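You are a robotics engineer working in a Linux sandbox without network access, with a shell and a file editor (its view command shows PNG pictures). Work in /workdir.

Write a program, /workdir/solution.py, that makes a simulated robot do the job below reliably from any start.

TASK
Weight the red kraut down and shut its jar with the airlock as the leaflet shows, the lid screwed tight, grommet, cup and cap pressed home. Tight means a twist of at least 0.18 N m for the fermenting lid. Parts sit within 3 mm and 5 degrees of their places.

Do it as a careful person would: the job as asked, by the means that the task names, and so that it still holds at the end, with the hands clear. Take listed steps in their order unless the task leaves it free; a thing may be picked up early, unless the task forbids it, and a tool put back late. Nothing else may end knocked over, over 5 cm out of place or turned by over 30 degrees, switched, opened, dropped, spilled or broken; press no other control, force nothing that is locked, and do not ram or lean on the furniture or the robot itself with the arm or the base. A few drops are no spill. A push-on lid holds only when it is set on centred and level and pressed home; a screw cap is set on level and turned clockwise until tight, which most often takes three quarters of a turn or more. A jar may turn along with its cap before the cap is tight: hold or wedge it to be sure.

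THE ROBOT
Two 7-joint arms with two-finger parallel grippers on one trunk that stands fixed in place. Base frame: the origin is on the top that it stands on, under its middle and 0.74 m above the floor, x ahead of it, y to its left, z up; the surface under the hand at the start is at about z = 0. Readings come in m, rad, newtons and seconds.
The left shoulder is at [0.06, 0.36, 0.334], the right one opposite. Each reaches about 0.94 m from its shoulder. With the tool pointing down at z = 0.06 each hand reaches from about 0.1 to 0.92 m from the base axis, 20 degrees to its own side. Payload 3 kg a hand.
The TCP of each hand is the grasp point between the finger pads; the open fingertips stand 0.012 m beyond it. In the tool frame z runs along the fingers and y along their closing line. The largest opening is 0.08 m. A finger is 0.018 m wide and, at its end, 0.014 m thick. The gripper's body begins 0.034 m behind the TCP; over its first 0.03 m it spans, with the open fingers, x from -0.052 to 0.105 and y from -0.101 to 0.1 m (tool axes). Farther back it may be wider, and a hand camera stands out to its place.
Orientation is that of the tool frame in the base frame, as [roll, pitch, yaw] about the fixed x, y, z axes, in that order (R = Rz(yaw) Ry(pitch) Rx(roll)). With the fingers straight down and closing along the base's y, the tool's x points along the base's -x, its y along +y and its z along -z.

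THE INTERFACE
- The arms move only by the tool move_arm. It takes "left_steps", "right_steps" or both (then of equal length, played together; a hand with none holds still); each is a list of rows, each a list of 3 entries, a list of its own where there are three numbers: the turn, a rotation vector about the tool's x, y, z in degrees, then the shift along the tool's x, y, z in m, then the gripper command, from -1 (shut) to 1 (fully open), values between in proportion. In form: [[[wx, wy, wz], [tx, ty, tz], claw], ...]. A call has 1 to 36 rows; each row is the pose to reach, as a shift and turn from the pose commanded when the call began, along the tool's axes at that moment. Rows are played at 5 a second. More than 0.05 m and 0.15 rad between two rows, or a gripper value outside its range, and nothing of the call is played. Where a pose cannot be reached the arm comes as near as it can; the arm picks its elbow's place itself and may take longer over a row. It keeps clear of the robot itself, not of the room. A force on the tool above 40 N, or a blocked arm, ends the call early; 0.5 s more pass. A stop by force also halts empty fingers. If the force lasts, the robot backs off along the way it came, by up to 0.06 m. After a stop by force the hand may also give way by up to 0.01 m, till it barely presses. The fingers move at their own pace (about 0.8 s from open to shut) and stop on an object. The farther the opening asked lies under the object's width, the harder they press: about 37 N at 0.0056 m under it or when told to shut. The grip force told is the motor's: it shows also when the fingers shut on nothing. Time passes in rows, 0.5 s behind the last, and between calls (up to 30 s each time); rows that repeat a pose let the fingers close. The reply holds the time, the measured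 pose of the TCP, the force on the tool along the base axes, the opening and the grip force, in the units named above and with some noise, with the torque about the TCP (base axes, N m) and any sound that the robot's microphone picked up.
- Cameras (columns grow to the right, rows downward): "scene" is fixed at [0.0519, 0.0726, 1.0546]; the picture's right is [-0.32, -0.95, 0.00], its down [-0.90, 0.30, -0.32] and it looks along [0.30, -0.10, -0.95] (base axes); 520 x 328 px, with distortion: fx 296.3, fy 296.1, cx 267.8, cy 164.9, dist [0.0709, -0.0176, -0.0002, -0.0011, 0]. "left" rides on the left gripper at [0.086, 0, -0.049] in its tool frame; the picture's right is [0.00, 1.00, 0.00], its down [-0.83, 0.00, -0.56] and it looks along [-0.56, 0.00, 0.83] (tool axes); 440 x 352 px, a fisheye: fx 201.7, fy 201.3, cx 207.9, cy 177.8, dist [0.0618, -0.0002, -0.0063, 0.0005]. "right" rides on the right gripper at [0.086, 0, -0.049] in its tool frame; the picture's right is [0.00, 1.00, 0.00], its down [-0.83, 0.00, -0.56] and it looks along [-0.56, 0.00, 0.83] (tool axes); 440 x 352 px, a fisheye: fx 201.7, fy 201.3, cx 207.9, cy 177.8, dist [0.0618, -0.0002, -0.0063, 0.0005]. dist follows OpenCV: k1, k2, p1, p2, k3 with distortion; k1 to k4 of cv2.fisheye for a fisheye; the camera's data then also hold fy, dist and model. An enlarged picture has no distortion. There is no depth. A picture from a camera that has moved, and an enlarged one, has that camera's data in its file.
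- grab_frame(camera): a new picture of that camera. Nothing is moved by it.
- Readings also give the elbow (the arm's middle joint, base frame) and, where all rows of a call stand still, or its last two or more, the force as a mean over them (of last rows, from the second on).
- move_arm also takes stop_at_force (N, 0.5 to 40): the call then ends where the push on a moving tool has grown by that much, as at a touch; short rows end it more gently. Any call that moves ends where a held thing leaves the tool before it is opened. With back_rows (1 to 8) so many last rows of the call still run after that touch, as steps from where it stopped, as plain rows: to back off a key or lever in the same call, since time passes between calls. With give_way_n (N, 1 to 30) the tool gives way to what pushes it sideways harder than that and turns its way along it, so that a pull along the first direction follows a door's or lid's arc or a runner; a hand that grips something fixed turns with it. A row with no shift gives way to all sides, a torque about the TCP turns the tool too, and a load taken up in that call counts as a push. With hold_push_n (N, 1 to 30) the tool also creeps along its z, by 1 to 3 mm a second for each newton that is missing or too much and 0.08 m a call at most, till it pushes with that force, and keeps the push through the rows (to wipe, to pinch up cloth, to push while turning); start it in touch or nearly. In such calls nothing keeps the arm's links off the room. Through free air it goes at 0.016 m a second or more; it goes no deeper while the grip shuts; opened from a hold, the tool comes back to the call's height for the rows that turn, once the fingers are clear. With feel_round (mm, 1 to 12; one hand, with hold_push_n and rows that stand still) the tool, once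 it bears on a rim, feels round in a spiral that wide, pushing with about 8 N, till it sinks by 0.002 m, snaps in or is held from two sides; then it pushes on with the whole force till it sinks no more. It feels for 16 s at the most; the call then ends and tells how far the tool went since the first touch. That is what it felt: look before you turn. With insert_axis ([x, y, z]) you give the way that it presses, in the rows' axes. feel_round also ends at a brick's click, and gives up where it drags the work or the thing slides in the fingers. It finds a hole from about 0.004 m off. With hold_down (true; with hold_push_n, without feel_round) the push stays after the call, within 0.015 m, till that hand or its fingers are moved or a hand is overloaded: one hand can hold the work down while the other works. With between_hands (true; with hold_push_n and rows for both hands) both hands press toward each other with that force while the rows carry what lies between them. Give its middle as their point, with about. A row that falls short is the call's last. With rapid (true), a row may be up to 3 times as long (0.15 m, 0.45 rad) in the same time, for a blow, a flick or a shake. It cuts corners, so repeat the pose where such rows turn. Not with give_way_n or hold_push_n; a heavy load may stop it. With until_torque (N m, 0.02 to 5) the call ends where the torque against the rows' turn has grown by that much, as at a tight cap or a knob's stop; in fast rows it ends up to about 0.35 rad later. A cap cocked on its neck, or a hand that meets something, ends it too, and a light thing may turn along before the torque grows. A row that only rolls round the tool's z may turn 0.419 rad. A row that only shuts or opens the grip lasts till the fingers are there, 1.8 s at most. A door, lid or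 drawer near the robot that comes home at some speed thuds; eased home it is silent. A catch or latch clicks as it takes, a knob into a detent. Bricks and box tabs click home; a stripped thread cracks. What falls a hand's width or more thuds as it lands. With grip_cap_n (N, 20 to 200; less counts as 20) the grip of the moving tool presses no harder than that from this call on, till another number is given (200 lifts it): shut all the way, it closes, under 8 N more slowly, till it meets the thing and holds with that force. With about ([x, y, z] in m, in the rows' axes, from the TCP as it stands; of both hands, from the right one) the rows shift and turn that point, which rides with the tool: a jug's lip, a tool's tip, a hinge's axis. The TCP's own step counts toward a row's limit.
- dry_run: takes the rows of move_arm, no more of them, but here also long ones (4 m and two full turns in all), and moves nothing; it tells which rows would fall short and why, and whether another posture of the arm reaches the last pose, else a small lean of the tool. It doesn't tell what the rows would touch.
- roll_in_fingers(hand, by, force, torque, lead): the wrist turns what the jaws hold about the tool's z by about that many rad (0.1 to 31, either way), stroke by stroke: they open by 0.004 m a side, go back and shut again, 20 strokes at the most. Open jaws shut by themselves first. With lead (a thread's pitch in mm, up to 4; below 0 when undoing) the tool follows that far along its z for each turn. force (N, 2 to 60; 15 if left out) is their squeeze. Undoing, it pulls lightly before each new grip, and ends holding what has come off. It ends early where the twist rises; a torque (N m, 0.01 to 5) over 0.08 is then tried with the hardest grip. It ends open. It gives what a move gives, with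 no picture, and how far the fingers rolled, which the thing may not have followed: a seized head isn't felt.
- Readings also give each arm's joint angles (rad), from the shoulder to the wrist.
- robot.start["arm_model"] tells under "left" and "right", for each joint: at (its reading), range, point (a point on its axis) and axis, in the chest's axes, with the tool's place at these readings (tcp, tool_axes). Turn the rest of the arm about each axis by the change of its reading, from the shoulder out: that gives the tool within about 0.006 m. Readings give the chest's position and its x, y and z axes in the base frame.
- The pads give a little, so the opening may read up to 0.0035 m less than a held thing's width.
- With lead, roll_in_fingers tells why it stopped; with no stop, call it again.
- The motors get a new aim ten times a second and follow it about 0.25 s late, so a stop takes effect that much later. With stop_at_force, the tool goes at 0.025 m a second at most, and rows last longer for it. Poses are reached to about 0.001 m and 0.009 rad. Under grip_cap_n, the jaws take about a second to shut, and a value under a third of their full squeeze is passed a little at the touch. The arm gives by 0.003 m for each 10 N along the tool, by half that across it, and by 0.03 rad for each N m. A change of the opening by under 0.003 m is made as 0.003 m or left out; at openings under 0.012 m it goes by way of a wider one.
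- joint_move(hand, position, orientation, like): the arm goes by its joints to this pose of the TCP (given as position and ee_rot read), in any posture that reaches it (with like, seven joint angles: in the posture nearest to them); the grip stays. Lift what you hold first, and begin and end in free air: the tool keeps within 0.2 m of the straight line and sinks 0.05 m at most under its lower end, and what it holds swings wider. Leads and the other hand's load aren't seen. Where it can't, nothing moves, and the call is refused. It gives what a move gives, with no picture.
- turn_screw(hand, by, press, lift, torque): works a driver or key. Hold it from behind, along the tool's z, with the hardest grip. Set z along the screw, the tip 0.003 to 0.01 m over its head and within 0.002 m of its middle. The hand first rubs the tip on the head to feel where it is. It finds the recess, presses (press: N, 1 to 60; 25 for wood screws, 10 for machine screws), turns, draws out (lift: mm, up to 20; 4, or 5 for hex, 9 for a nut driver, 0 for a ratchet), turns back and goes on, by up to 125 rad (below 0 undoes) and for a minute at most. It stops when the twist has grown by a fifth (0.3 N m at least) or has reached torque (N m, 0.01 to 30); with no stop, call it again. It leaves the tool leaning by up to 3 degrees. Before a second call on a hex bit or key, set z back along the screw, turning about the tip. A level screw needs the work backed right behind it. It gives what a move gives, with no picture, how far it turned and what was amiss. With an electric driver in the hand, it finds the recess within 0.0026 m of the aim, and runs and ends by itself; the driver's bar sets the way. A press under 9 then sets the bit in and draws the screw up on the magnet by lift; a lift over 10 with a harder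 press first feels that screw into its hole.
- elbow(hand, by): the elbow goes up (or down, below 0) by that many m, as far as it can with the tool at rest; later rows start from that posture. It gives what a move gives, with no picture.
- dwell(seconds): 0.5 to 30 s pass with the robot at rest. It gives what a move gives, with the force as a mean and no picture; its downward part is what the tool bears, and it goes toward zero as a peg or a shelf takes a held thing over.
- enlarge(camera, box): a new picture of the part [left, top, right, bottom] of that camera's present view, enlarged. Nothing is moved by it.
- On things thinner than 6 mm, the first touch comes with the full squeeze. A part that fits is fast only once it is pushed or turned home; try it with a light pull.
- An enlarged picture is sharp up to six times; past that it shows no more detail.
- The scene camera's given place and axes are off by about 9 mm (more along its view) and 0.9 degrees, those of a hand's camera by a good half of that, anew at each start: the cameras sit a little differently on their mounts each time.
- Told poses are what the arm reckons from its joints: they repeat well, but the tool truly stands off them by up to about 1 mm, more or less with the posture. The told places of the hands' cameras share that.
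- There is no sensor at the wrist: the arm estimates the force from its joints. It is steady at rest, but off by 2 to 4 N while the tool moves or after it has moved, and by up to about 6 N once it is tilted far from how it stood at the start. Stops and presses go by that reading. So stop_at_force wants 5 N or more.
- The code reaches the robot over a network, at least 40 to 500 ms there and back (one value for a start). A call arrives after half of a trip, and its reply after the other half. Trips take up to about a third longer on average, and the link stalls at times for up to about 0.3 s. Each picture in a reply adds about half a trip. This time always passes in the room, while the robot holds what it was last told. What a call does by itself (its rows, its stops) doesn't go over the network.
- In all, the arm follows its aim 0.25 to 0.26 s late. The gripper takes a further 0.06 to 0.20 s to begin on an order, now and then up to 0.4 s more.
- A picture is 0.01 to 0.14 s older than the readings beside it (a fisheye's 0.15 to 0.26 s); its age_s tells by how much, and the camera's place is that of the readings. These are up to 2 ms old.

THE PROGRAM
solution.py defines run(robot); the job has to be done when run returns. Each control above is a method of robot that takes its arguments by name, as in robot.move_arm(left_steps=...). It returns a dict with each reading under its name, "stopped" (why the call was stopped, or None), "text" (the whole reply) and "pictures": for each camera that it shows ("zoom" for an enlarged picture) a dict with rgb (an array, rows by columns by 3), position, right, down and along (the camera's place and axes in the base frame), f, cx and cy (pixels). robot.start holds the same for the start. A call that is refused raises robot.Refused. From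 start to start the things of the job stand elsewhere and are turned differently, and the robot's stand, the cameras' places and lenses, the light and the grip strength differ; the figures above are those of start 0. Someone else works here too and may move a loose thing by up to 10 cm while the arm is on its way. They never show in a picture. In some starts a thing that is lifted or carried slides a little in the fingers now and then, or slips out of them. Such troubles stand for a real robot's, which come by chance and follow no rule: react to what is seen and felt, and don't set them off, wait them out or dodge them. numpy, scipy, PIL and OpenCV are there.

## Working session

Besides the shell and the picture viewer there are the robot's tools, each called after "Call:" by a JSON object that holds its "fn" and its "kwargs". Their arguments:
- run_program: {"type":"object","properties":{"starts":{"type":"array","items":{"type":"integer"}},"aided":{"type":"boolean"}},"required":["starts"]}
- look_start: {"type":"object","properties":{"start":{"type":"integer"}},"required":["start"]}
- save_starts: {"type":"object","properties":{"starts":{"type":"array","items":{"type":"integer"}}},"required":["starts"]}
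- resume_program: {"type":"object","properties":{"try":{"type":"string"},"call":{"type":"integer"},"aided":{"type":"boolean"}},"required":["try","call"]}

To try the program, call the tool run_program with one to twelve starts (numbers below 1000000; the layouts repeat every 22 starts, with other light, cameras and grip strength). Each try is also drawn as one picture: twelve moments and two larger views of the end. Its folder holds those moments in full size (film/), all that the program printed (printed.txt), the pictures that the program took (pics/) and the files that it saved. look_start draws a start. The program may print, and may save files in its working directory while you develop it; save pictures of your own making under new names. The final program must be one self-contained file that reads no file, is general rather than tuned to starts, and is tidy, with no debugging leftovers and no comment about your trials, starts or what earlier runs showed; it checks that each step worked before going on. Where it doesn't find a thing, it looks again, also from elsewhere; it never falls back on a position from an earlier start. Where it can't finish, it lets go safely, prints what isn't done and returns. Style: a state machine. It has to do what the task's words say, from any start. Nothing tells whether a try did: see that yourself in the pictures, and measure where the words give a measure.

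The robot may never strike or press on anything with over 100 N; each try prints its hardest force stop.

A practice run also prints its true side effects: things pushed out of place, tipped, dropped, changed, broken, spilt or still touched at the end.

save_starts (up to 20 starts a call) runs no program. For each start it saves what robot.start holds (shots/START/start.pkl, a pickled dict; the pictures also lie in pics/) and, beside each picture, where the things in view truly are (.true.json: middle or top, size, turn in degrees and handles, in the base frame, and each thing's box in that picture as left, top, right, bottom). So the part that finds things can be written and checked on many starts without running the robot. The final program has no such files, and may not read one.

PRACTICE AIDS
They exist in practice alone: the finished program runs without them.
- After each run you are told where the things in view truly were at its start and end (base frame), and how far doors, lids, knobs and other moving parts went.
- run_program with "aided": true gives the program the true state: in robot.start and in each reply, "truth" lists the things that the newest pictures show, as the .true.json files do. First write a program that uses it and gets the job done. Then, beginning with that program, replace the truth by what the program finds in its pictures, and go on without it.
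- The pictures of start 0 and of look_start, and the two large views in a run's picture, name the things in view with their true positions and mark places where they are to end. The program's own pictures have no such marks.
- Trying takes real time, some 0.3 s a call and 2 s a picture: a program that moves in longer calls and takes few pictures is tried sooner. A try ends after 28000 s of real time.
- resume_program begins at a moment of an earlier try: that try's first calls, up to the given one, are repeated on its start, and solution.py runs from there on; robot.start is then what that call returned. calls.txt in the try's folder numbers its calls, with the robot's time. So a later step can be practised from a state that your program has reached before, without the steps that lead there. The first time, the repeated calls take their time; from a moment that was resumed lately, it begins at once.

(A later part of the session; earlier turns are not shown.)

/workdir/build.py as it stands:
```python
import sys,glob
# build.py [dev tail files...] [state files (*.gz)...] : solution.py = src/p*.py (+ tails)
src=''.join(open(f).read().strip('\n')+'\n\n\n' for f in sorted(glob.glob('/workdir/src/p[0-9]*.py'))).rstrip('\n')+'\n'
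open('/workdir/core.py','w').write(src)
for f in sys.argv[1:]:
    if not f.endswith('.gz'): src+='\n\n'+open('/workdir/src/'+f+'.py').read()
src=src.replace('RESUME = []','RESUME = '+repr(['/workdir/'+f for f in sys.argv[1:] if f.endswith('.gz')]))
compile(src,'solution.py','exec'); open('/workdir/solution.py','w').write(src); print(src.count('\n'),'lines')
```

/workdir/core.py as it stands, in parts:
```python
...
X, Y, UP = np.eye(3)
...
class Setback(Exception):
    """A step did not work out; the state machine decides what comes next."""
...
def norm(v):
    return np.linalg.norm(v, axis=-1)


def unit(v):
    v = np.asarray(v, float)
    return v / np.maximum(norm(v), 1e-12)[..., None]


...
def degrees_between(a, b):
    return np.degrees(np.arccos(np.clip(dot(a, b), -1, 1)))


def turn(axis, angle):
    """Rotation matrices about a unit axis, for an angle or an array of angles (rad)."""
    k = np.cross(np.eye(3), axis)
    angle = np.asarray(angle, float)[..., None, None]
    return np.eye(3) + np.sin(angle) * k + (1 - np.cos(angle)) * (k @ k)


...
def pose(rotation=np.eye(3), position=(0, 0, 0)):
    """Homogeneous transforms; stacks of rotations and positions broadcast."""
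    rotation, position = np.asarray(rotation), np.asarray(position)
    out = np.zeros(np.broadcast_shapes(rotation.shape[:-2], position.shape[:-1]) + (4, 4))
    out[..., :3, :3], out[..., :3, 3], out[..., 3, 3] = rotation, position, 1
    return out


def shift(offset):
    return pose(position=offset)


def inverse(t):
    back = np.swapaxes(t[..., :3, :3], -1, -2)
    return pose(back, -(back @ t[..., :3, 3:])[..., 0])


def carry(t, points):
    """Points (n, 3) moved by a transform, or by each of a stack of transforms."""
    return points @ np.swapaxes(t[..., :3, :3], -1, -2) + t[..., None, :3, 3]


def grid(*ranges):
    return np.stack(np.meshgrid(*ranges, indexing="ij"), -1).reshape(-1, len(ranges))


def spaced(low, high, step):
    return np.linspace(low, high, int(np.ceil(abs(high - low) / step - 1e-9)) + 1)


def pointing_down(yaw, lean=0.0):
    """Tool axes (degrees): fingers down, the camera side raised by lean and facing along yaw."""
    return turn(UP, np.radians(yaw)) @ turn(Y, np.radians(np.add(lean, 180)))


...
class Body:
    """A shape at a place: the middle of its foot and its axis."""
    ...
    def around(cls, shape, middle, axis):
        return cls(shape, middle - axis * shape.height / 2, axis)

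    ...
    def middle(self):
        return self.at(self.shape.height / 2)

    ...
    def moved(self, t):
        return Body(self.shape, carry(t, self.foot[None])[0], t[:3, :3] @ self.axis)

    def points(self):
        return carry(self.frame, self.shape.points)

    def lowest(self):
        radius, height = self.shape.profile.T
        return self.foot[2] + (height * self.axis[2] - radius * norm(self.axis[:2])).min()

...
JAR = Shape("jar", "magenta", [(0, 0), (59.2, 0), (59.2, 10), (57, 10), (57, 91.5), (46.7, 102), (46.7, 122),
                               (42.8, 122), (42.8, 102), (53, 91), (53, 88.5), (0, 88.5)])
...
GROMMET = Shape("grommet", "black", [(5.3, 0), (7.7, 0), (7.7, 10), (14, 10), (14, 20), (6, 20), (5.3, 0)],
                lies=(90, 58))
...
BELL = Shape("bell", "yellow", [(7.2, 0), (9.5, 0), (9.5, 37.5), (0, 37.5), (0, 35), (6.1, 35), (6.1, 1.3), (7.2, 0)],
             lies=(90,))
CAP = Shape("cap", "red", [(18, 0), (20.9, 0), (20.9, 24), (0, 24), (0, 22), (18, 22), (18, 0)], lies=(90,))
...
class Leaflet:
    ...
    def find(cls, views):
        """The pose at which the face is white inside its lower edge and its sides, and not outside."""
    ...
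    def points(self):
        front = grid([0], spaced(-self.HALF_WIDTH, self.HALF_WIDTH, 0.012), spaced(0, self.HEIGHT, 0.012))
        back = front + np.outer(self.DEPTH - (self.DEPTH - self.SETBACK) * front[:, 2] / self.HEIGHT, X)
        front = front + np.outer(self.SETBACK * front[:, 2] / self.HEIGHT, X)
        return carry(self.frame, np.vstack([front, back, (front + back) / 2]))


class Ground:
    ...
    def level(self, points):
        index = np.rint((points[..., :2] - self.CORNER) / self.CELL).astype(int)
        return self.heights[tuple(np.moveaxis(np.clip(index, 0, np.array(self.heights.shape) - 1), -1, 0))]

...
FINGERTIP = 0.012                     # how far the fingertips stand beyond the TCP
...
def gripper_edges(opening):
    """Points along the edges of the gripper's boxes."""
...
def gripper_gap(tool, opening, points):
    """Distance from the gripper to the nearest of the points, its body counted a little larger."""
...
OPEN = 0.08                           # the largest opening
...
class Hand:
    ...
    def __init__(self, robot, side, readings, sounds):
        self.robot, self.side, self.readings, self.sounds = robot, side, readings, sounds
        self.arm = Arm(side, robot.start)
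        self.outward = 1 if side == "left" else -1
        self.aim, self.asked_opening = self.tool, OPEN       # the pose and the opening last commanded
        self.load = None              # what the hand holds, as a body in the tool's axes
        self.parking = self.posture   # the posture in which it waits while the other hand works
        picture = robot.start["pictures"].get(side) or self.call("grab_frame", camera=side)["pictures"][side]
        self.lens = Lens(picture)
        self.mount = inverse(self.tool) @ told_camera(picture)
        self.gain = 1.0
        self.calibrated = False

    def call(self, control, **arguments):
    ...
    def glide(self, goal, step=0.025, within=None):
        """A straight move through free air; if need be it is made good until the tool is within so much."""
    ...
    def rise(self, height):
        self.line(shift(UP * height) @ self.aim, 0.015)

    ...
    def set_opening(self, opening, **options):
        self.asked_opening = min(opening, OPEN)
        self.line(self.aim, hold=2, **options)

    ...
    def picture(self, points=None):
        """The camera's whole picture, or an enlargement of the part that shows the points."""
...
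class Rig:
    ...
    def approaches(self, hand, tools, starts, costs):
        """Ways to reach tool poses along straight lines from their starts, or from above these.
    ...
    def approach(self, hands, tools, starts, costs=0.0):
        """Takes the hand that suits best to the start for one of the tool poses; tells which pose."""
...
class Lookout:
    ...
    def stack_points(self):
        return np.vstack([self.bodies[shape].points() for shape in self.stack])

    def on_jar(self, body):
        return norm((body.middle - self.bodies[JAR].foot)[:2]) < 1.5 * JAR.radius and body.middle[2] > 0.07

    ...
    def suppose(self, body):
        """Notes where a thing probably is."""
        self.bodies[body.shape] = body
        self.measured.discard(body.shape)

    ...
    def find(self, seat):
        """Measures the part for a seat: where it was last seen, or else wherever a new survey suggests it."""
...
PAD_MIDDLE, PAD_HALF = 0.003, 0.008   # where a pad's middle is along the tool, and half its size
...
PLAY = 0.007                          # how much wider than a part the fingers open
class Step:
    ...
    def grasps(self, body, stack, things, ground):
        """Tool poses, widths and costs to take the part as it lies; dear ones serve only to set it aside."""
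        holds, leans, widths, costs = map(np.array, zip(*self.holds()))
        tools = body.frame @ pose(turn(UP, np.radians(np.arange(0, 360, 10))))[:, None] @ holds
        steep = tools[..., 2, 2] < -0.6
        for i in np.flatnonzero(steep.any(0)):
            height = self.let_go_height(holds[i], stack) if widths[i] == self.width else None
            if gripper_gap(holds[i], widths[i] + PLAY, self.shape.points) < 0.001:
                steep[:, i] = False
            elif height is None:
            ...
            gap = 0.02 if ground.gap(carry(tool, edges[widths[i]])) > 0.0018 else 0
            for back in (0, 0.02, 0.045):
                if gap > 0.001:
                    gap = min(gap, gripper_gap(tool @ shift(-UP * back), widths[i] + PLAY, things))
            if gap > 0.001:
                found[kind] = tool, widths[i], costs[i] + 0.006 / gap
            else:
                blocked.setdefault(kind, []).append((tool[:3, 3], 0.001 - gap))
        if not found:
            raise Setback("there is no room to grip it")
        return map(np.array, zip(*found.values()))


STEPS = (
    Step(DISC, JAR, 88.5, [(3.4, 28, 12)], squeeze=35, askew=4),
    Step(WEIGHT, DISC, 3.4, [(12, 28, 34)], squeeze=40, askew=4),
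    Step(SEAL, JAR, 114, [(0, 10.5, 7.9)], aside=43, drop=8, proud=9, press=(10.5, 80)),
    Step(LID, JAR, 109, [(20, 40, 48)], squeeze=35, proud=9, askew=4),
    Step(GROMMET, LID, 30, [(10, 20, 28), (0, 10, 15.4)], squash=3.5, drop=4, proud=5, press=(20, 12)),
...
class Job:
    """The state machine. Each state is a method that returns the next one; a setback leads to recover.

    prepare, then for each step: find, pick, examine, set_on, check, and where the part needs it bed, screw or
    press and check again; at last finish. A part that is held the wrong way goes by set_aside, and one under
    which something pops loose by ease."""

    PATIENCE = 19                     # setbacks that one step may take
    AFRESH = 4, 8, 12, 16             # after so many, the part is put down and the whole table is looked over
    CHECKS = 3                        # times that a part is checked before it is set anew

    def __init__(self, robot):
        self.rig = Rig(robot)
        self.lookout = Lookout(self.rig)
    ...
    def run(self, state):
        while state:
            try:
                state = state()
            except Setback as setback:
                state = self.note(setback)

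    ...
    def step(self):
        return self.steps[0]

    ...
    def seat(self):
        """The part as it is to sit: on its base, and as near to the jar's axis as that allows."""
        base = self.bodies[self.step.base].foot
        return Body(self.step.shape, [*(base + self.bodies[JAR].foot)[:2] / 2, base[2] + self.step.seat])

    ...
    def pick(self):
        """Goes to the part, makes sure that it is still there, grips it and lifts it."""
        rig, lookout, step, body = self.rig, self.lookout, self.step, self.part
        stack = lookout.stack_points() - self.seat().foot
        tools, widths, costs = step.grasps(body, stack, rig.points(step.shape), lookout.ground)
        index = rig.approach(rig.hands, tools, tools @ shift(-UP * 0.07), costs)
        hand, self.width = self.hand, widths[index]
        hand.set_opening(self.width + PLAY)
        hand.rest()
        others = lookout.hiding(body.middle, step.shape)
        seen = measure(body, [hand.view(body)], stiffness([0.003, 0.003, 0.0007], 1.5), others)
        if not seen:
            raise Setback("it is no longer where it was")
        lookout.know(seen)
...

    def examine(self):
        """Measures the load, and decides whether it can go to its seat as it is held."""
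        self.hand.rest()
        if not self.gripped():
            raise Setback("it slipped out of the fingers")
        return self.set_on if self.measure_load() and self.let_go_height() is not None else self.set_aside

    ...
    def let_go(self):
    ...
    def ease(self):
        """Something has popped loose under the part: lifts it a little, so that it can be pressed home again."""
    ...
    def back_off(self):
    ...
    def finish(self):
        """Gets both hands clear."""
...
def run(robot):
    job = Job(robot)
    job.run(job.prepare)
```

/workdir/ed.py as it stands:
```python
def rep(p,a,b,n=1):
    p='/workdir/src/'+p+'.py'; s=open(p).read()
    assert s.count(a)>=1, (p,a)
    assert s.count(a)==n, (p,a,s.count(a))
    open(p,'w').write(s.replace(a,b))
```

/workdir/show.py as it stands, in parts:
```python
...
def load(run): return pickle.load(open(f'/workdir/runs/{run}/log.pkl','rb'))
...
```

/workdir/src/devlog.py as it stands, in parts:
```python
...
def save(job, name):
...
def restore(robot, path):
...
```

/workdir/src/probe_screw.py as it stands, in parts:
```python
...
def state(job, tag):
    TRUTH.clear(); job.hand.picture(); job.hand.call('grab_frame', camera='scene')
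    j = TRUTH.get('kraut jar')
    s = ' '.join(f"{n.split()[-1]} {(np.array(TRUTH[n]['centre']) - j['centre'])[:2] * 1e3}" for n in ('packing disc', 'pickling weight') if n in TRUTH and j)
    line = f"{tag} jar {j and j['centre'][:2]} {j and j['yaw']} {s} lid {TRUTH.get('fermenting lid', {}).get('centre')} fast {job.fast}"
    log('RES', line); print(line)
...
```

View /tmp/cap100.png

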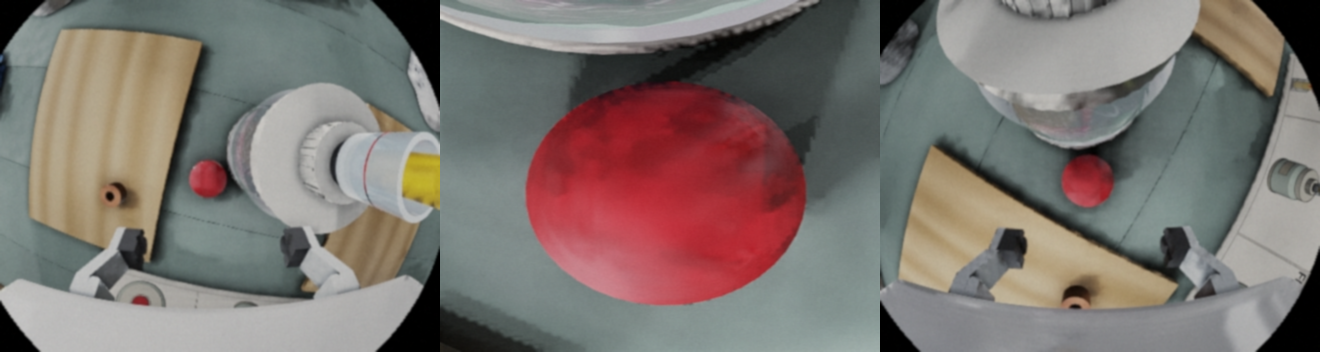

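```bash
cd /workdir && cat > /tmp/room.py <<'E'
import sys,os,time; os.chdir('/tmp')
src=open('/workdir/core.py').read()
for a in sys.argv[1:]:
    o,n=a.split('=>'); assert o in src,o; src=src.replace(o,n)
exec(src+open('/workdir/src/devlog.py').read())
job,_=restore(None,'/workdir/runs/056_start100/state_584.gz')
rig,lo=job.rig,job.lookout; step=job.step
stack=lo.stack_points()-job.seat().foot; things=rig.points(CAP); J=job.bodies[JAR].foot
def test(b):
    try:
        tools,w,c=step.grasps(b,stack,things,lo.ground); i=c.argmin()
        return f"{len(c)}:c{c[i]:.0f}l{degrees_between(tools[i][:3,2],-UP):.0f}"
    except Setback: return 'NONE'
d=unit([.3246-.275,-.0207-.05,0])
for z in (0,0.002):
    print('z',z,[test(Body(CAP,J+d*r+UP*z)) for r in (.081,.084,.087,.09,.095,.1,.11)])
for name,ax in (('up',UP),('down',-UP),('radial',None),('tangent',None)):
  for r in (.083,.095):
    row=[]
    for a in range(0,360,45):
        d=turn(UP,np.radians(a))@X; axis={'radial':d,'tangent':np.cross(UP,d)}.get(name,ax)
        b=Body.around(CAP,J+d*r,axis); b=b.moved(shift(UP*(lo.ground.level(b.middle)-b.lowest())))
        row.append(test(b))
    print(name,r,row)
E
time python3 /tmp/room.py; python3 /tmp/room.py '< -0.6=>< -0.4'
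```

```text
z 0 ['NONE', 'NONE', 'NONE', '1:c6l24', '5:c6l24', '11:c4l24', '31:c2l8']
z 0.002 ['NONE', 'NONE', 'NONE', '1:c6l24', '7:c6l24', '12:c4l24', '32:c2l8']
up 0.083 ['NONE', 'NONE', 'NONE', 'NONE', 'NONE', 'NONE', 'NONE', 'NONE']
up 0.095 ['14:c3l24', '10:c4l24', '10:c4l24', '10:c3l24', '14:c3l24', '10:c3l24', '8:c4l24', '6:c4l24']
down 0.083 ['3:c95l28', 'NONE', 'NONE', '1:c95l28', '3:c95l28', '1:c95l28', 'NONE', 'NONE']
down 0.095 ['23:c91l52', '11:c93l52', '9:c97l20', '17:c91l52', '27:c91l52', '17:c92l52', '7:c97l20', '7:c95l28']
radial 0.083 ['11:c9l28', '6:c10l26', '5:c10l26', '9:c9l28', '11:c9l28', '9:c9l28', '5:c10l26', '6:c10l26']
radial 0.095 ['21:c5l26', '16:c7l26', '15:c7l26', '19:c5l28', '21:c5l28', '19:c5l28', '10:c7l26', '16:c7l26']
tangent 0.083 ['1:c32l50', '1:c32l50', '1:c32l50', '1:c32l50', '1:c32l50', '1:c32l50', '1:c32l50', '1:c32l50']
tangent 0.095 ['2:c31l50', '2:c28l50', '2:c28l50', '2:c28l50', '2:c31l50', '2:c28l50', '2:c29l50', '2:c28l50']
z 0 ['NONE', 'NONE', 'NONE', '1:c6l24', '5:c6l24', '11:c4l24', '32:c2l8']
z 0.002 ['NONE', 'NONE', '1:c10l56', '1:c6l24', '8:c6l24', '13:c4l24', '33:c2l8']
up 0.083 ['3:c7l56', '1:c9l56', 'NONE', '1:c9l56', '5:c7l56', '1:c9l56', 'NONE', '1:c10l56']
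up 0.095 ['17:c3l24', '15:c4l24', '10:c4l24', '15:c3l24', '27:c3l24', '15:c3l24', '8:c4l24', '8:c4l24']
down 0.083 ['3:c95l28', 'NONE', 'NONE', '1:c95l28', '3:c95l28', '1:c95l28', 'NONE', 'NONE']
down 0.095 ['23:c91l52', '11:c93l52', '9:c97l20', '17:c91l52', '27:c91l52', '17:c92l52', '7:c97l20', '7:c95l28']
radial 0.083 ['12:c9l28', '6:c10l26', '5:c10l26', '9:c9l28', '12:c9l28', '9:c9l28', '5:c10l26', '6:c10l26']
radial 0.095 ['22:c5l26', '16:c7l26', '15:c7l26', '19:c5l28', '22:c5l28', '19:c5l28', '10:c7l26', '16:c7l26']
tangent 0.083 ['1:c32l50', '1:c32l50', '1:c32l50', '1:c32l50', '2:c29l60', '1:c32l50', '1:c32l50', '1:c32l50']
tangent 0.095 ['2:c31l50', '2:c28l50', '2:c28l50', '2:c28l50', '3:c29l60', '2:c28l50', '2:c29l50', '2:c28l50']
real	3m18.759s
user	3m18.709s
sys	0m0.224s
```

```bash
cd /workdir && awk '/== find grommet/{p=1} p{print} /== set_on grommet/{exit}' runs/056_start104/log.txt | grep -v "join" | cut -c1-210; python3 - <<'E'
from PIL import Image, ImageDraw
import glob
fs=[f for f in sorted(glob.glob('runs/055_start104/pics/*_zoom.png')) if 570<int(f.split('/')[-1][:3])<735]
T=220; out=Image.new('RGB',(7*T,T*((len(fs)+6)//7)))
for i,f in enumerate(fs):
    im=Image.open(f).convert('RGB').resize((T,T)); ImageDraw.Draw(im).text((4,4),f[-12:-9],fill='yellow'); out.paste(im,(i%7*T,i//7*T))
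out.save('/tmp/cup104.png')
E
```

```text
== find grommet cpu47 
   truth jar:[ 342. -112.   61.]t0y-20.0 weight:[ 344. -112.  106.]t0y-129.0 seal:[ 343. -111.  119.]t0y-110.0 lid:[ 342. -112.  129.]t0y107.0 packing disc:[ 343. -112.  103.]t0y40.0
   F51 identify grommet v[75] foot [ 262.5 -430.     4.2] tilt 6.7 moved [  1.2   2.5 -10.8] 6.7deg q0.91 o0.83 err [ 0.4  2.8 -5.8] tilt 0 margin 99
   F52 identify grommet v[76, 75] foot [ 262.4 -433.3   11. ] tilt 0.3 moved [ 0.  -2.1  6.9] 0.3deg q0.80 o0.65 err [0.4 0.7 1. ] tilt 0 margin 122
   F53 identify bell v[75, 77] foot [ 446.9 -430.6   10.7] tilt 1.6 moved [ 0.9 -1.6  4.5] 1.6deg q0.97 o0.81 err [0.3 0.4 0.5] tilt 0 margin 82
== pick grommet cpu50 
  #365 t509 l move 3r [-0. -0.  0.] [0. 0. 0.] c35 -> [ 286.4 -403.9   93.1] F[ 1.1 -2.2 -1.4] Tz-0.09 w34.8 g0 
   F54 measure grommet v[78] FAILED foot [ 262.4 -433.3   11. ] tilt 0.3 moved [0. 0. 0.] 0.0deg q0.84 o0.14 err [0.4 0.7 1. ] tilt 0 
== note grommet cpu54 it is no longer where it was
== recover grommet cpu54 
  #368 t512 l move 5r [-0. -0.  0.] [ 31.6   0.  -51. ] c35 -> [ 287.  -403.6  153.2] F[ 0.   0.  -1.5] Tz-0.11 w34.8 g0 
  #369 t514 l move 3r [-0. -0.  0.] [0. 0. 0.] c80 -> [ 287.3 -403.6  153.1] F[ 0.1 -0.1 -1.4] Tz-0.10 w79.5 g0 
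== find grommet cpu54 
   truth jar:[ 342. -112.   61.]t0y-20.0 weight:[ 344. -112.  106.]t0y-129.0 seal:[ 343. -111.  119.]t0y-110.0 lid:[ 342. -112.  129.]t0y107.0 packing disc:[ 343. -112.  103.]t0y40.0
   F55 identify grommet v[79] foot [ 259.3 -425.9    2.8] tilt 24.2 moved [ -2.1   5.5 -12.2] 24.2deg q0.87 o0.88 err [-0.5  4.7 -8.1] tilt 0 margin 70
   F56 identify grommet v[80, 79] foot [ 262.1 -433.     9.6] tilt 1.3 moved [ 0.6 -3.7  7.7] 1.3deg q0.87 o0.69 err [ 0.2  0.8 -0.4] tilt 0 margin 71
== pick grommet cpu56 
  #385 t544 l move 3r [0. 0. 0.] [0. 0. 0.] c35 -> [ 287.7 -405.3   91.8] F[-0.5 -2.7 -1.4] Tz-0.14 w35.4 g0 
   F57 measure grommet v[82] foot [ 262.4 -432.8    9.9] tilt 2.2 moved [0.3 0.2 0.3] 1.3deg q0.85 o0.66 err [ 0.4  0.8 -0.1] tilt 0 
  #388 t546 l move 2r [-0.  -1.3 -0. ] [ 1.  -0.1 39.8] c35 -> [ 273.9 -421.4   59.1] F[-0.9 -2.5  0.8] Tz-0.04 w35.4 g0 
  #390 t549 l move 6r [0. 0. 0.] [ 0.  0. 30.] c35 stop_at_force=8 -> [ 262.9 -432.4   32.5] F[ 0.3  0.4 -1.1] Tz0.04 w35.4 g0 
  #391 t551 l move 3r [0. 0. 0.] [0. 0. 0.] c24 grip_cap_n=20 -> [ 262.9 -432.5   32.7] F[ 0.3  0.4 -0.9] Tz0.03 w24.6 g0 stopped in row 2 (left hand): the held thing left the tool; the commanded pose is now th
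== note grommet cpu60 the fingers did not close on it
== recover grommet cpu60 
  #392 t552 l move 3r [0. 0. 0.] [0. 0. 0.] c35 grip_cap_n=200 -> [ 262.9 -432.5   32.7] F[ 0.   0.4 -0.8] Tz0.05 w34.5 g0 
  #393 t554 l move 5r [0. 0. 0.] [ 30.2   1.2 -51.8] c35 -> [ 262.5 -432.2   92.5] F[ 1.2 -2.  -0.6] Tz-0.40 w34.5 g0 
  #394 t555 l move 3r [0. 0. 0.] [0. 0. 0.] c80 -> [ 262.5 -432.4   92.7] F[ 1.3 -1.6 -0.4] Tz-0.42 w79.8 g0 
== find grommet cpu60 
   truth jar:[ 342. -112.   61.]t0y-20.0 weight:[ 344. -112.  106.]t0y-129.0 seal:[ 343. -111.  119.]t0y-110.0 lid:[ 342. -112.  129.]t0y107.0 packing disc:[ 343. -112.  103.]t0y40.0
   F58 identify grommet v[83] foot [ 261.7 -430.3    6.6] tilt 7.0 moved [ 0.4  3.9 -8.4] 7.0deg q0.84 o0.81 err [-0.2  2.5 -3.4] tilt 0 margin 71
   F59 identify grommet v[84, 83] foot [ 261.8 -433.3   10.5] tilt 0.0 moved [ 0.  -1.8  3.9] 0.0deg q0.80 o0.67 err [-0.2  0.7  0.5] tilt 0 margin 109
== pick grommet cpu62 
  #409 t584 l move 3r [ 0. -0. -0.] [0. 0. 0.] c35 -> [ 286.7 -403.7   92.4] F[-0.9 -2.6  0. ] Tz-0.21 w35.1 g0 
   F60 measure grommet v[86] foot [ 262.1 -433.5   10.4] tilt 0.5 moved [ 0.3 -0.2 -0.1] 0.6deg q0.84 o0.41 err [0.1 0.6 0.4] tilt 0 
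  #412 t586 l move 2r [0.4 0.2 0.3] [-0.3  0.1 40. ] c35 -> [ 273.8 -419.9   58.7] F[ 0.1 -1.  -1.5] Tz-0.03 w35.1 g0 
  #414 t589 l move 7r [0. 0. 0.] [ 0.  0. 30.] c35 stop_at_force=8 -> [ 262.6 -431.9   33.4] F[ 0.8 -1.5 -0.2] Tz-0.20 w35.1 g0 
  #415 t591 l move 3r [0. 0. 0.] [0. 0. 0.] c24 grip_cap_n=20 -> [ 262.7 -431.8   33.4] F[ 1.2 -1.6 -0.2] Tz-0.19 w24.6 g6 stopped in row 3 (left hand): the held thing left the tool; the commanded pose is now t
  #416 t593 l move 11r [0. 0. 0.] [ 10.7  -0.1 -16.9] c24 stop_at_force=11 -> [ 262.5 -431.9   53.2] F[ 3.9 -0.9 -1.4] Tz-0.45 w24.6 g6 
  #417 t595 l move 4r [0. 0. 0.] [ 26.7  -0.3 -42.3] c24 -> [ 262.9 -431.   102.2] F[ 0.1 -2.4  0.4] Tz-0.14 w24.6 g6 
== examine grommet cpu66 
   F61 measure grommet v[87] foot [ 262.  -432.6   79.4] tilt 0.4 moved [ 0.   0.  -0.3] 0.2deg q0.87 o0.67 err [-0.   0.4 -0.6] tilt 0 
== set_on grommet cpu66 
```

View /tmp/cup104.png

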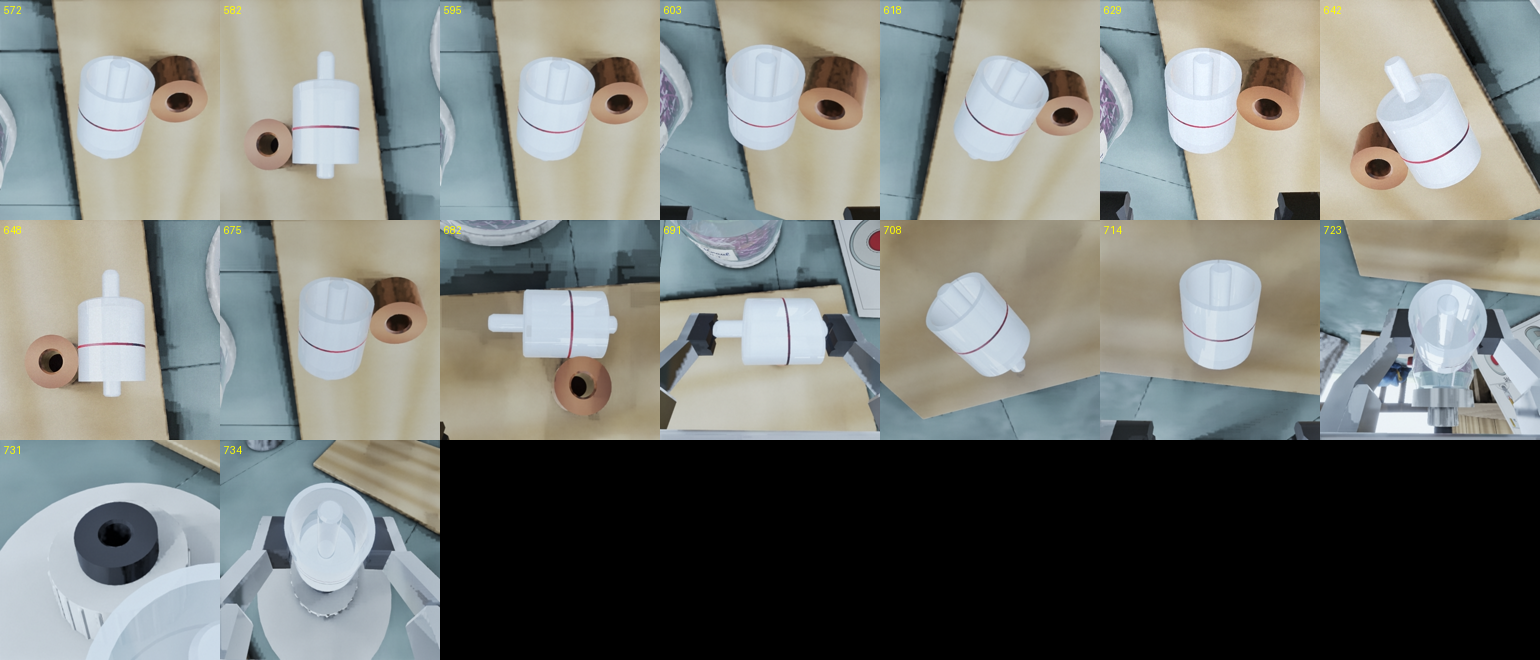

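```bash
cd /workdir && python3 - <<'E'
from ed import rep
rep('p6_steps','''        if not found:
            raise Setback("there is no room to grip it")
        return map(np.array, zip(*found.values()))
''','''        return [np.array(column) for column in zip(*found.values())]
''')
rep('p6_steps','''"""Tool poses, widths and costs to take the part as it lies; dear ones serve only to set it aside."""''',
'''"""Tool poses, widths and costs to take the part as it lies, if any; dear ones serve only to set it aside."""''')
rep('p7_job','''        tools, widths, costs = step.grasps(body, stack, rig.points(step.shape), lookout.ground)
''','''        grasps = step.grasps(body, stack, rig.points(step.shape), lookout.ground)
        if not grasps:
            return self.drag
        tools, widths, costs = grasps
''')
rep('p7_job','''    def examine(self):
''','''    def drag(self):
        """There is no room to grip the part: draws it away from its nearest neighbour with the fingertips on top."""
        rig, body, things = self.rig, self.part, self.rig.points(self.step.shape)
        away = 0.02 * unit((body.middle - things[norm(things - body.middle).argmin()]) * [1, 1, 0])
        yaw, lean, out = grid(np.arange(0, 360, 15), spaced(-42, 0, 6), [0, 0.25, 0.5]).T
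        spots = [*body.middle[:2], body.points()[:, 2].max()] + np.outer(out, away)
        tools = pose(pointing_down(yaw, lean), spots) @ shift([-PAD_HALF, 0, -FINGERTIP])
        edges = gripper_edges(0)
        free = [all(gripper_gap(each, 0, things) > 0.001 and self.lookout.ground.gap(carry(each, edges)) > 0.004
                    for each in (tool, shift(away) @ tool, tool @ shift(-UP * 0.045))) for tool in tools]
        if self.lookout.on_jar(body) or not any(free):
            raise Setback("there is no room to grip it")
        tools, costs = tools[free], (10 * out - lean / 30)[free]
        goal = tools[rig.approach(rig.hands, tools, tools @ shift(-UP * 0.07), costs)]
        hand = self.hand
        hand.set_opening(0)
        hand.glide(shift(UP * 0.005) @ goal, 0.009)
        hand.line(shift(-UP * 0.003) @ goal, 0.001, stop_at_force=5)
        hand.line(shift(away - UP * 0.001) @ hand.aim, 0.002, stop_at_force=10)
        hand.rise(0.03)
        raise Setback("it had to be drawn clear")

    def examine(self):
''')
rep('p7_job','''    press and check again; at last finish. A part that is held the wrong way goes by set_aside, and one under
    which something pops loose by ease."""''','''    press and check again; at last finish. A part that is hemmed in goes by drag, one that is held the wrong
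    way by set_aside, and one under which something pops loose by ease."""''')
E
cat > src/probe_drag.py <<'E'
def where_is(job, tag):
    job.hand.picture(); job.hand.call('grab_frame', camera='scene')
    t, j = TRUTH[NAME[job.step.shape]], TRUTH['kraut jar']
    line = f"{tag} r {norm(np.subtract(t['centre'], j['centre'])[:2]) * 1e3:.0f} {t['centre']} tilt {t['tilt']} jar {j['centre']}"
    log('RES', line); print(line)
def probe(job):
    rig, shape = job.rig, job.step.shape
    job.find(); job.pick(); job.examine()
    hand, J = job.hand, job.bodies[JAR].foot
    things = rig.points(); d = unit([0.57, -0.82, 0]); edges = gripper_edges(job.width + PLAY)
    if shape is GROMMET: d = X
    for r in np.arange(0.09, 0.13, 0.003):
        place = J + d * r; place[2] = job.lookout.ground.level(place)
        tools = pose(turn(UP, np.radians(np.arange(0, 360, 5))), place) @ inverse(hand.load.frame)
        tools = tools[[gripper_gap(t, job.width + PLAY, things) > 0.003 and gripper_gap(shift(UP * 0.05) @ t, job.width + PLAY, things) > 0.003 and job.lookout.ground.gap(carry(t, edges)) > 0.002 for t in tools]]
        if len(tools) > 1: break
    i = rig.approach([hand], tools, shift(UP * 0.05 + d * 0.04) @ tools)
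    hand.glide(shift(UP * 0.015) @ tools[i]); hand.line(tools[i], 0.003, stop_at_force=6); job.let_go()
    job.find(); where_is(job, 'put')
    body = job.part; d = unit((body.middle - J) * [1, 1, 0]); target = JAR.radius + shape.radius + 0.003
    gap = norm((body.middle - J)[:2]) - target
    spot = [*body.middle[:2], body.points()[:, 2].max()] + d * (shape.radius + 0.004) - UP * 0.012
    things = rig.points(shape)
    tools = pose(pointing_down(np.degrees(np.arctan2(d[1], d[0])), np.array([-30, -24, -18])), spot) @ shift([0.009, 0, -FINGERTIP])
    ok = [gripper_gap(shift(-d * (gap + 0.004)) @ t, 0, things) > 0.001 and job.lookout.ground.gap(carry(t, gripper_edges(0))) > 0.001 for t in tools]
    print('push', gap, ok); tools = tools[ok]
    i = rig.approach(rig.hands, tools, shift(UP * 0.06 + d * 0.02) @ tools); hand = job.hand
    hand.set_opening(0); hand.glide(tools[i], 0.009); hand.line(shift(-d * (gap + 0.004)) @ tools[i], 0.002, stop_at_force=6)
    hand.line(shift(d * 0.01 + UP * 0.01) @ hand.aim); hand.rise(0.06); hand.set_opening(OPEN); where_is(job, 'pushed')
    job.lookout.suppose(body.moved(shift(-d * gap)))
    old = Job.examine
    def examine(self):
        print('picked, setbacks', rig.setbacks); return None
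    Job.examine = examine
    note = Job.note
    def note2(self, s):
        where_is(job, 'after'); return note(self, s)
    Job.note = note2; job.PATIENCE = 5
    job.run(job.find)
E
python3 build.py devlog probe_drag runs/056_start100/state_584.gz runs/056_start100/state_357.gz; grep -n "== find" runs/056_start100/log.txt -A2 | grep -E "== find|#" | cut -c1-40 | paste - - | tail -5; awk 'length>120' core.py
```

```text
2150 lines
159:== find lid cpu35 	161-  #204 t259 r join position=[0.249, 
275:== find grommet cpu60 	277-  #358 t506 l join position=[0.309, 
342:== find cup cpu70 	344-  #436 t614 l join position=[0.313, 
410:== find bell cpu79 	412-  #516 t729 l join position=[0.325, 
450:== find cap cpu87 	452-  #564 t791 l join position=[0.316, 
```

```bash
cd /workdir && python3 build.py devlog probe_drag runs/056_start100/state_563.gz runs/056_start100/state_357.gz
```

```text
2150 lines
```

Call:
{"fn": "resume_program", "kwargs": {"try": "056_start100", "call": 563, "aided": true}}

```text
start 100: the program ran to its end; ended at 818 s after 21 calls; force stops 3, the hardest at 42 N; side effects: kraut cap is still touched; picture: runs/060_start100/film.png
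truly, at the start (base frame, m): kraut jar middle [0.275, 0.05, 0.061], turned -90.0 degrees; packing disc middle [0.216, 0.181, 0.025], turned -116.0 degrees; pickling weight middle [0.344, 0.352, 0.024], turned -159.0 degrees; jar seal middle [0.395, 0.24, 0.015], turned -90.0 degrees; airlock bell middle [0.417, -0.217, 0.029], turned -114.0 degrees; fermenting lid middle [0.24, -0.15, 0.03], turned -90.0 degrees; rubber grommet middle [0.353, -0.243, 0.02], turned -30.0 degrees; airlock cup middle [0.363, -0.188, 0.028], turned -79.0 degrees; airlock cap middle [0.379, -0.075, 0.023], turned 91.0 degrees; kraut jar leaflet middle [0.584, 0.06, 0.133], turned -89.0 degrees; kraut jar parts board middle [0.315, -0.18, 0.015], turned -90.0 degrees
truly, at the end (base frame, m): kraut jar middle [0.277, 0.047, 0.061], turned -96.0 degrees; packing disc middle [0.278, 0.048, 0.103], turned -141.0 degrees; airlock bell middle [0.277, 0.048, 0.192], turned -114.0 degrees; fermenting lid middle [0.277, 0.047, 0.128], turned 121.0 degrees; rubber grommet middle [0.277, 0.047, 0.149], turned 2.0 degrees; airlock cup middle [0.277, 0.047, 0.175], turned -41.0 degrees; airlock cap middle [0.378, -0.075, 0.093], turned 91.0 degrees; kraut jar parts board middle [0.315, -0.18, 0.015], turned -90.0 degrees; kraut jar leaflet middle [0.584, 0.06, 0.133], turned -89.0 degrees; blue t-shirt middle [0.285, -0.516, 0.028], its own corners (two of the hem, then the upper outer ends) [[0.222, -0.498, 0.002], [0.251, -0.585, 0.002], [0.281, -0.612, 0.001], [0.241, -0.434, 0.001]], the middle of its top edge [0.385, -0.537, 0.002], 20% lying open; kraut jar parts board middle [0.315, 0.28, 0.005], turned -90.0 degrees
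Traceback (most recent call last):
  File "solution.py", line 2103, in run
    probe(job) if 'probe' in globals() else job.run(getattr(job, name))
    ~~~~~^^^^^
  File "solution.py", line 2128, in probe
    i = rig.approach([hand], tools, shift(UP * 0.05 + d * 0.04) @ tools)
  File "solution.py", line 1201, in approach
    raise trouble
<run_path>.NoWay: no hand can get there

calls 584 cpu 10
```

```bash
cd /workdir && python3 - <<'E'
s=open('src/probe_drag.py').read()
a=s.index("    things = rig.points(); d"); b=s.index("    hand.glide(shift(UP * 0.015)")
s=s[:a]+'''    things = rig.points(); edges = gripper_edges(job.width + PLAY)
    for r, a in itertools.product((0.1, 0.11, 0.125), (-35, -15, 0, 20)):
        d = turn(UP, np.radians(a)) @ X
        place = J + d * r
        if job.lookout.ground.level(place + d * 0.02) > 0 or job.lookout.ground.level(place - Y * 0.02) > 0: continue
        tools = pose(turn(UP, np.radians(np.arange(0, 360, 5))), place) @ inverse(hand.load.frame)
        tools = tools[[gripper_gap(t, job.width + PLAY, things) > 0.003 and gripper_gap(shift(UP * 0.05) @ t, job.width + PLAY, things) > 0.003 and job.lookout.ground.gap(carry(t, edges)) > 0.002 for t in tools]]
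        if not len(tools): continue
        try:
            i = rig.approach([hand], tools, shift(UP * 0.08 + d * 0.03) @ tools); print('spot', r, a); break
        except NoWay: pass
'''+s[b:]
s=s.replace("np.array([-30, -24, -18])","np.array([-30, -24, -18, -12])").replace("- UP * 0.012","- UP * 0.008")
open('src/probe_drag.py','w').write(s)
E
python3 build.py devlog probe_drag runs/056_start100/state_563.gz runs/056_start100/state_357.gz
```

```text
2153 lines
```

Call:
{"fn": "resume_program", "kwargs": {"try": "056_start100", "call": 563, "aided": true}}

```text
start 100: the program ran to its end; ended at 824 s after 22 calls; force stops 0; side effects: none; picture: runs/061_start100/film.png
truly, at the start (base frame, m): kraut jar middle [0.275, 0.05, 0.061], turned -90.0 degrees; packing disc middle [0.216, 0.181, 0.025], turned -116.0 degrees; pickling weight middle [0.344, 0.352, 0.024], turned -159.0 degrees; jar seal middle [0.395, 0.24, 0.015], turned -90.0 degrees; airlock bell middle [0.417, -0.217, 0.029], turned -114.0 degrees; fermenting lid middle [0.24, -0.15, 0.03], turned -90.0 degrees; rubber grommet middle [0.353, -0.243, 0.02], turned -30.0 degrees; airlock cup middle [0.363, -0.188, 0.028], turned -79.0 degrees; airlock cap middle [0.379, -0.075, 0.023], turned 91.0 degrees; kraut jar leaflet middle [0.584, 0.06, 0.133], turned -89.0 degrees; kraut jar parts board middle [0.315, -0.18, 0.015], turned -90.0 degrees
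truly, at the end (base frame, m): kraut jar middle [0.277, 0.047, 0.061], turned -96.0 degrees; packing disc middle [0.278, 0.048, 0.103], turned -141.0 degrees; pickling weight middle [0.277, 0.048, 0.106], turned -95.0 degrees; airlock bell middle [0.277, 0.048, 0.192], turned -114.0 degrees; fermenting lid middle [0.277, 0.047, 0.128], turned 121.0 degrees; rubber grommet middle [0.277, 0.047, 0.149], turned 2.0 degrees; airlock cup middle [0.277, 0.047, 0.175], turned -41.0 degrees; airlock cap middle [0.437, -0.084, 0.023], turned -126.0 degrees; kraut jar parts board middle [0.315, -0.18, 0.015], turned -90.0 degrees; kraut jar leaflet middle [0.584, 0.06, 0.133], turned -89.0 degrees; blue t-shirt middle [0.285, -0.516, 0.028], its own corners (two of the hem, then the upper outer ends) [[0.222, -0.498, 0.002], [0.251, -0.585, 0.002], [0.281, -0.612, 0.001], [0.241, -0.434, 0.001]], the middle of its top edge [0.385, -0.537, 0.002], 20% lying open; kraut jar parts board middle [0.315, 0.28, 0.005], turned -90.0 degrees
re)
    ~~~~~~~~~~~^^^^^^^^^^^^^^^
  File "solution.py", line 1140, in travel
    hand.hop(hand.posture, stop)
    ~~~~~~~~^^^^^^^^^^^^^^^^^^^^
  File "solution.py", line 1055, in hop
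    reply = self.call("joint_move", hand=self.side, position=path[-1].tolist(), like=goal.tolist(),
                      orientation=Rotation.from_matrix(tools[-1, :3, :3]).as_euler("xyz").tolist())
  File "solution.py", line 2011, in call
    r = _call(self, control, **k)
  File "solution.py", line 926, in call
    raise Setback("it slipped out of the fingers")
<run_path>.Setback: it slipped out of the fingers

calls 585 cpu 10
```

```bash
cd /workdir && python3 - <<'E'
s=open('src/probe_drag.py').read()
s=s.replace("def probe(job):\n    rig, shape = job.rig, job.step.shape\n","def put(job):\n    rig, shape = job.rig, job.step.shape\n")
s=s.replace("    job.find(); where_is(job, 'put')\n",'''def probe(job):
    rig, shape = job.rig, job.step.shape; J = job.bodies[JAR].foot
    for _ in range(4):
        try:
            put(job); break
        except Setback as e:
            print('setup', e); job.back_off()
    job.find(); where_is(job, 'put')
''')
open('src/probe_drag.py','w').write(s)
E
python3 build.py devlog probe_drag runs/056_start100/state_563.gz runs/056_start100/state_357.gz
```

```text
2160 lines
```

Call:
{"fn": "resume_program", "kwargs": {"try": "056_start100", "call": 563, "aided": true}}

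```text
start 100: the program ran to its end; ended at 850 s after 42 calls; force stops 0; side effects: none; picture: runs/062_start100/film.png
truly, at the start (base frame, m): kraut jar middle [0.275, 0.05, 0.061], turned -90.0 degrees; packing disc middle [0.216, 0.181, 0.025], turned -116.0 degrees; pickling weight middle [0.344, 0.352, 0.024], turned -159.0 degrees; jar seal middle [0.395, 0.24, 0.015], turned -90.0 degrees; airlock bell middle [0.417, -0.217, 0.029], turned -114.0 degrees; fermenting lid middle [0.24, -0.15, 0.03], turned -90.0 degrees; rubber grommet middle [0.353, -0.243, 0.02], turned -30.0 degrees; airlock cup middle [0.363, -0.188, 0.028], turned -79.0 degrees; airlock cap middle [0.379, -0.075, 0.023], turned 91.0 degrees; kraut jar leaflet middle [0.584, 0.06, 0.133], turned -89.0 degrees; kraut jar parts board middle [0.315, -0.18, 0.015], turned -90.0 degrees
truly, at the end (base frame, m): kraut jar middle [0.277, 0.047, 0.061], turned -96.0 degrees; packing disc middle [0.278, 0.048, 0.103], turned -141.0 degrees; pickling weight middle [0.277, 0.048, 0.106], turned -95.0 degrees; airlock bell middle [0.277, 0.048, 0.192], turned -114.0 degrees; fermenting lid middle [0.277, 0.047, 0.128], turned 121.0 degrees; rubber grommet middle [0.277, 0.047, 0.149], turned 2.0 degrees; airlock cup middle [0.277, 0.047, 0.175], turned -41.0 degrees; airlock cap middle [0.398, 0.015, 0.013], turned -24.0 degrees; kraut jar leaflet middle [0.584, 0.06, 0.133], turned -89.0 degrees; kraut jar parts board middle [0.315, -0.18, 0.015], turned -90.0 degrees; kraut jar parts board middle [0.315, 0.28, 0.005], turned -90.0 degrees; blue t-shirt middle [0.285, -0.516, 0.028], its own corners (two of the hem, then the upper outer ends) [[0.222, -0.498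, 0.002], [0.251, -0.585, 0.002], [0.281, -0.612, 0.001], [0.241, -0.434, 0.001]], the middle of its top edge [0.385, -0.537, 0.002], 20% lying open
spot 0.125 -15
put r 125 [0.398, 0.015, 0.013] tilt 0 jar [0.277, 0.047, 0.061]
push 0.04141802835878275 [np.False_, np.False_, np.False_, np.False_]
Traceback (most recent call last):
  File "solution.py", line 2103, in run
    probe(job) if 'probe' in globals() else job.run(getattr(job, name))
    ~~~~~^^^^^
  File "solution.py", line 2148, in probe
    i = rig.approach(rig.hands, tools, shift(UP * 0.06 + d * 0.02) @ tools); hand = job.hand
  File "solution.py", line 1201, in approach
    raise trouble
<run_path>.NoWay: no hand can get there

calls 605 cpu 13
```

```bash
cd /workdir && ls runs/062_start100/state_*; cat > /tmp/dr.py <<'E'
import sys,os,time; os.chdir('/tmp')
exec(open('/workdir/core.py').read()+open('/workdir/src/devlog.py').read())
job,_=restore(None,'/workdir/runs/056_start100/state_584.gz')
rig,lo=job.rig,job.lookout; things=rig.points(CAP); J=job.bodies[JAR].foot
job.hand.load=None
class Stop(Exception): pass
def approach(hands,tools,starts,costs):
    ways=[(w,h.side) for h in hands for w in itertools.islice(rig.approaches(h,tools,starts,costs),1)]
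    raise Stop(f"{len(tools)}/{[ (s,round(w[0],1)) for w,s in ways]}")
rig.approach=approach
for shape,r in ((CAP,.082),(CAP,.087),(GROMMET,.074),(GROMMET,.082),(BELL,.075)):
    job.steps=[s for s in STEPS if s.shape is shape]; keep=job.bodies.get(shape); row=[]
    for a in range(0,360,45):
        d=turn(UP,np.radians(a-55))@X; job.bodies[shape]=Body(shape,J+d*r)
        try: job.drag()
        except (Stop,Setback) as e: row.append(str(e)[:44])
    print(shape.name,r,row); job.bodies.pop(shape)
    if keep: job.bodies[shape]=keep
E
time python3 /tmp/dr.py
```

```text
runs/062_start100/state_563.gz
runs/062_start100/state_571.gz
runs/062_start100/state_593.gz
cap 0.082 ["3/[('left', np.float64(3.8)), ('right', np.f", "4/[('left', np.float64(3.8)), ('right', np.f", "10/[('left', np.float64(3.8)), ('right', np.", "10/[('left', np.float64(4.7)), ('right', np.", "9/[('right', np.float64(6.8))]", '10/[]', "9/[('left', np.float64(4.4))]", "10/[('left', np.float64(3.9)), ('right', np."]
cap 0.087 ["4/[('left', np.float64(3.8)), ('right', np.f", "7/[('left', np.float64(1.3)), ('right', np.f", "20/[('left', np.float64(1.3)), ('right', np.", "20/[('left', np.float64(2.3)), ('right', np.", "20/[('right', np.float64(4.3))]", "20/[('right', np.float64(7.7))]", "21/[('left', np.float64(1.6)), ('right', np.", "21/[('left', np.float64(1.4)), ('right', np."]
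grommet 0.074 ['there is no room to grip it', 'there is no room to grip it', 'there is no room to grip it', 'there is no room to grip it', 'there is no room to grip it', 'there is no room to grip it', 'there is no room to grip it', 'there is no room to grip it']
grommet 0.082 ['there is no room to grip it', 'there is no room to grip it', "1/[('left', np.float64(6.3)), ('right', np.f", 'there is no room to grip it', '2/[]', '6/[]', '4/[]', 'there is no room to grip it']
bell 0.075 ["3/[('left', np.float64(4.0)), ('right', np.f", "16/[('left', np.float64(1.5)), ('right', np.", "18/[('left', np.float64(1.5)), ('right', np.", "13/[('left', np.float64(4.9)), ('right', np.", '19/[]', '30/[]', "24/[('left', np.float64(4.4))]", "13/[('left', np.float64(1.8)), ('right', np."]
real	1m45.447s
user	1m43.416s
sys	0m0.542s
```

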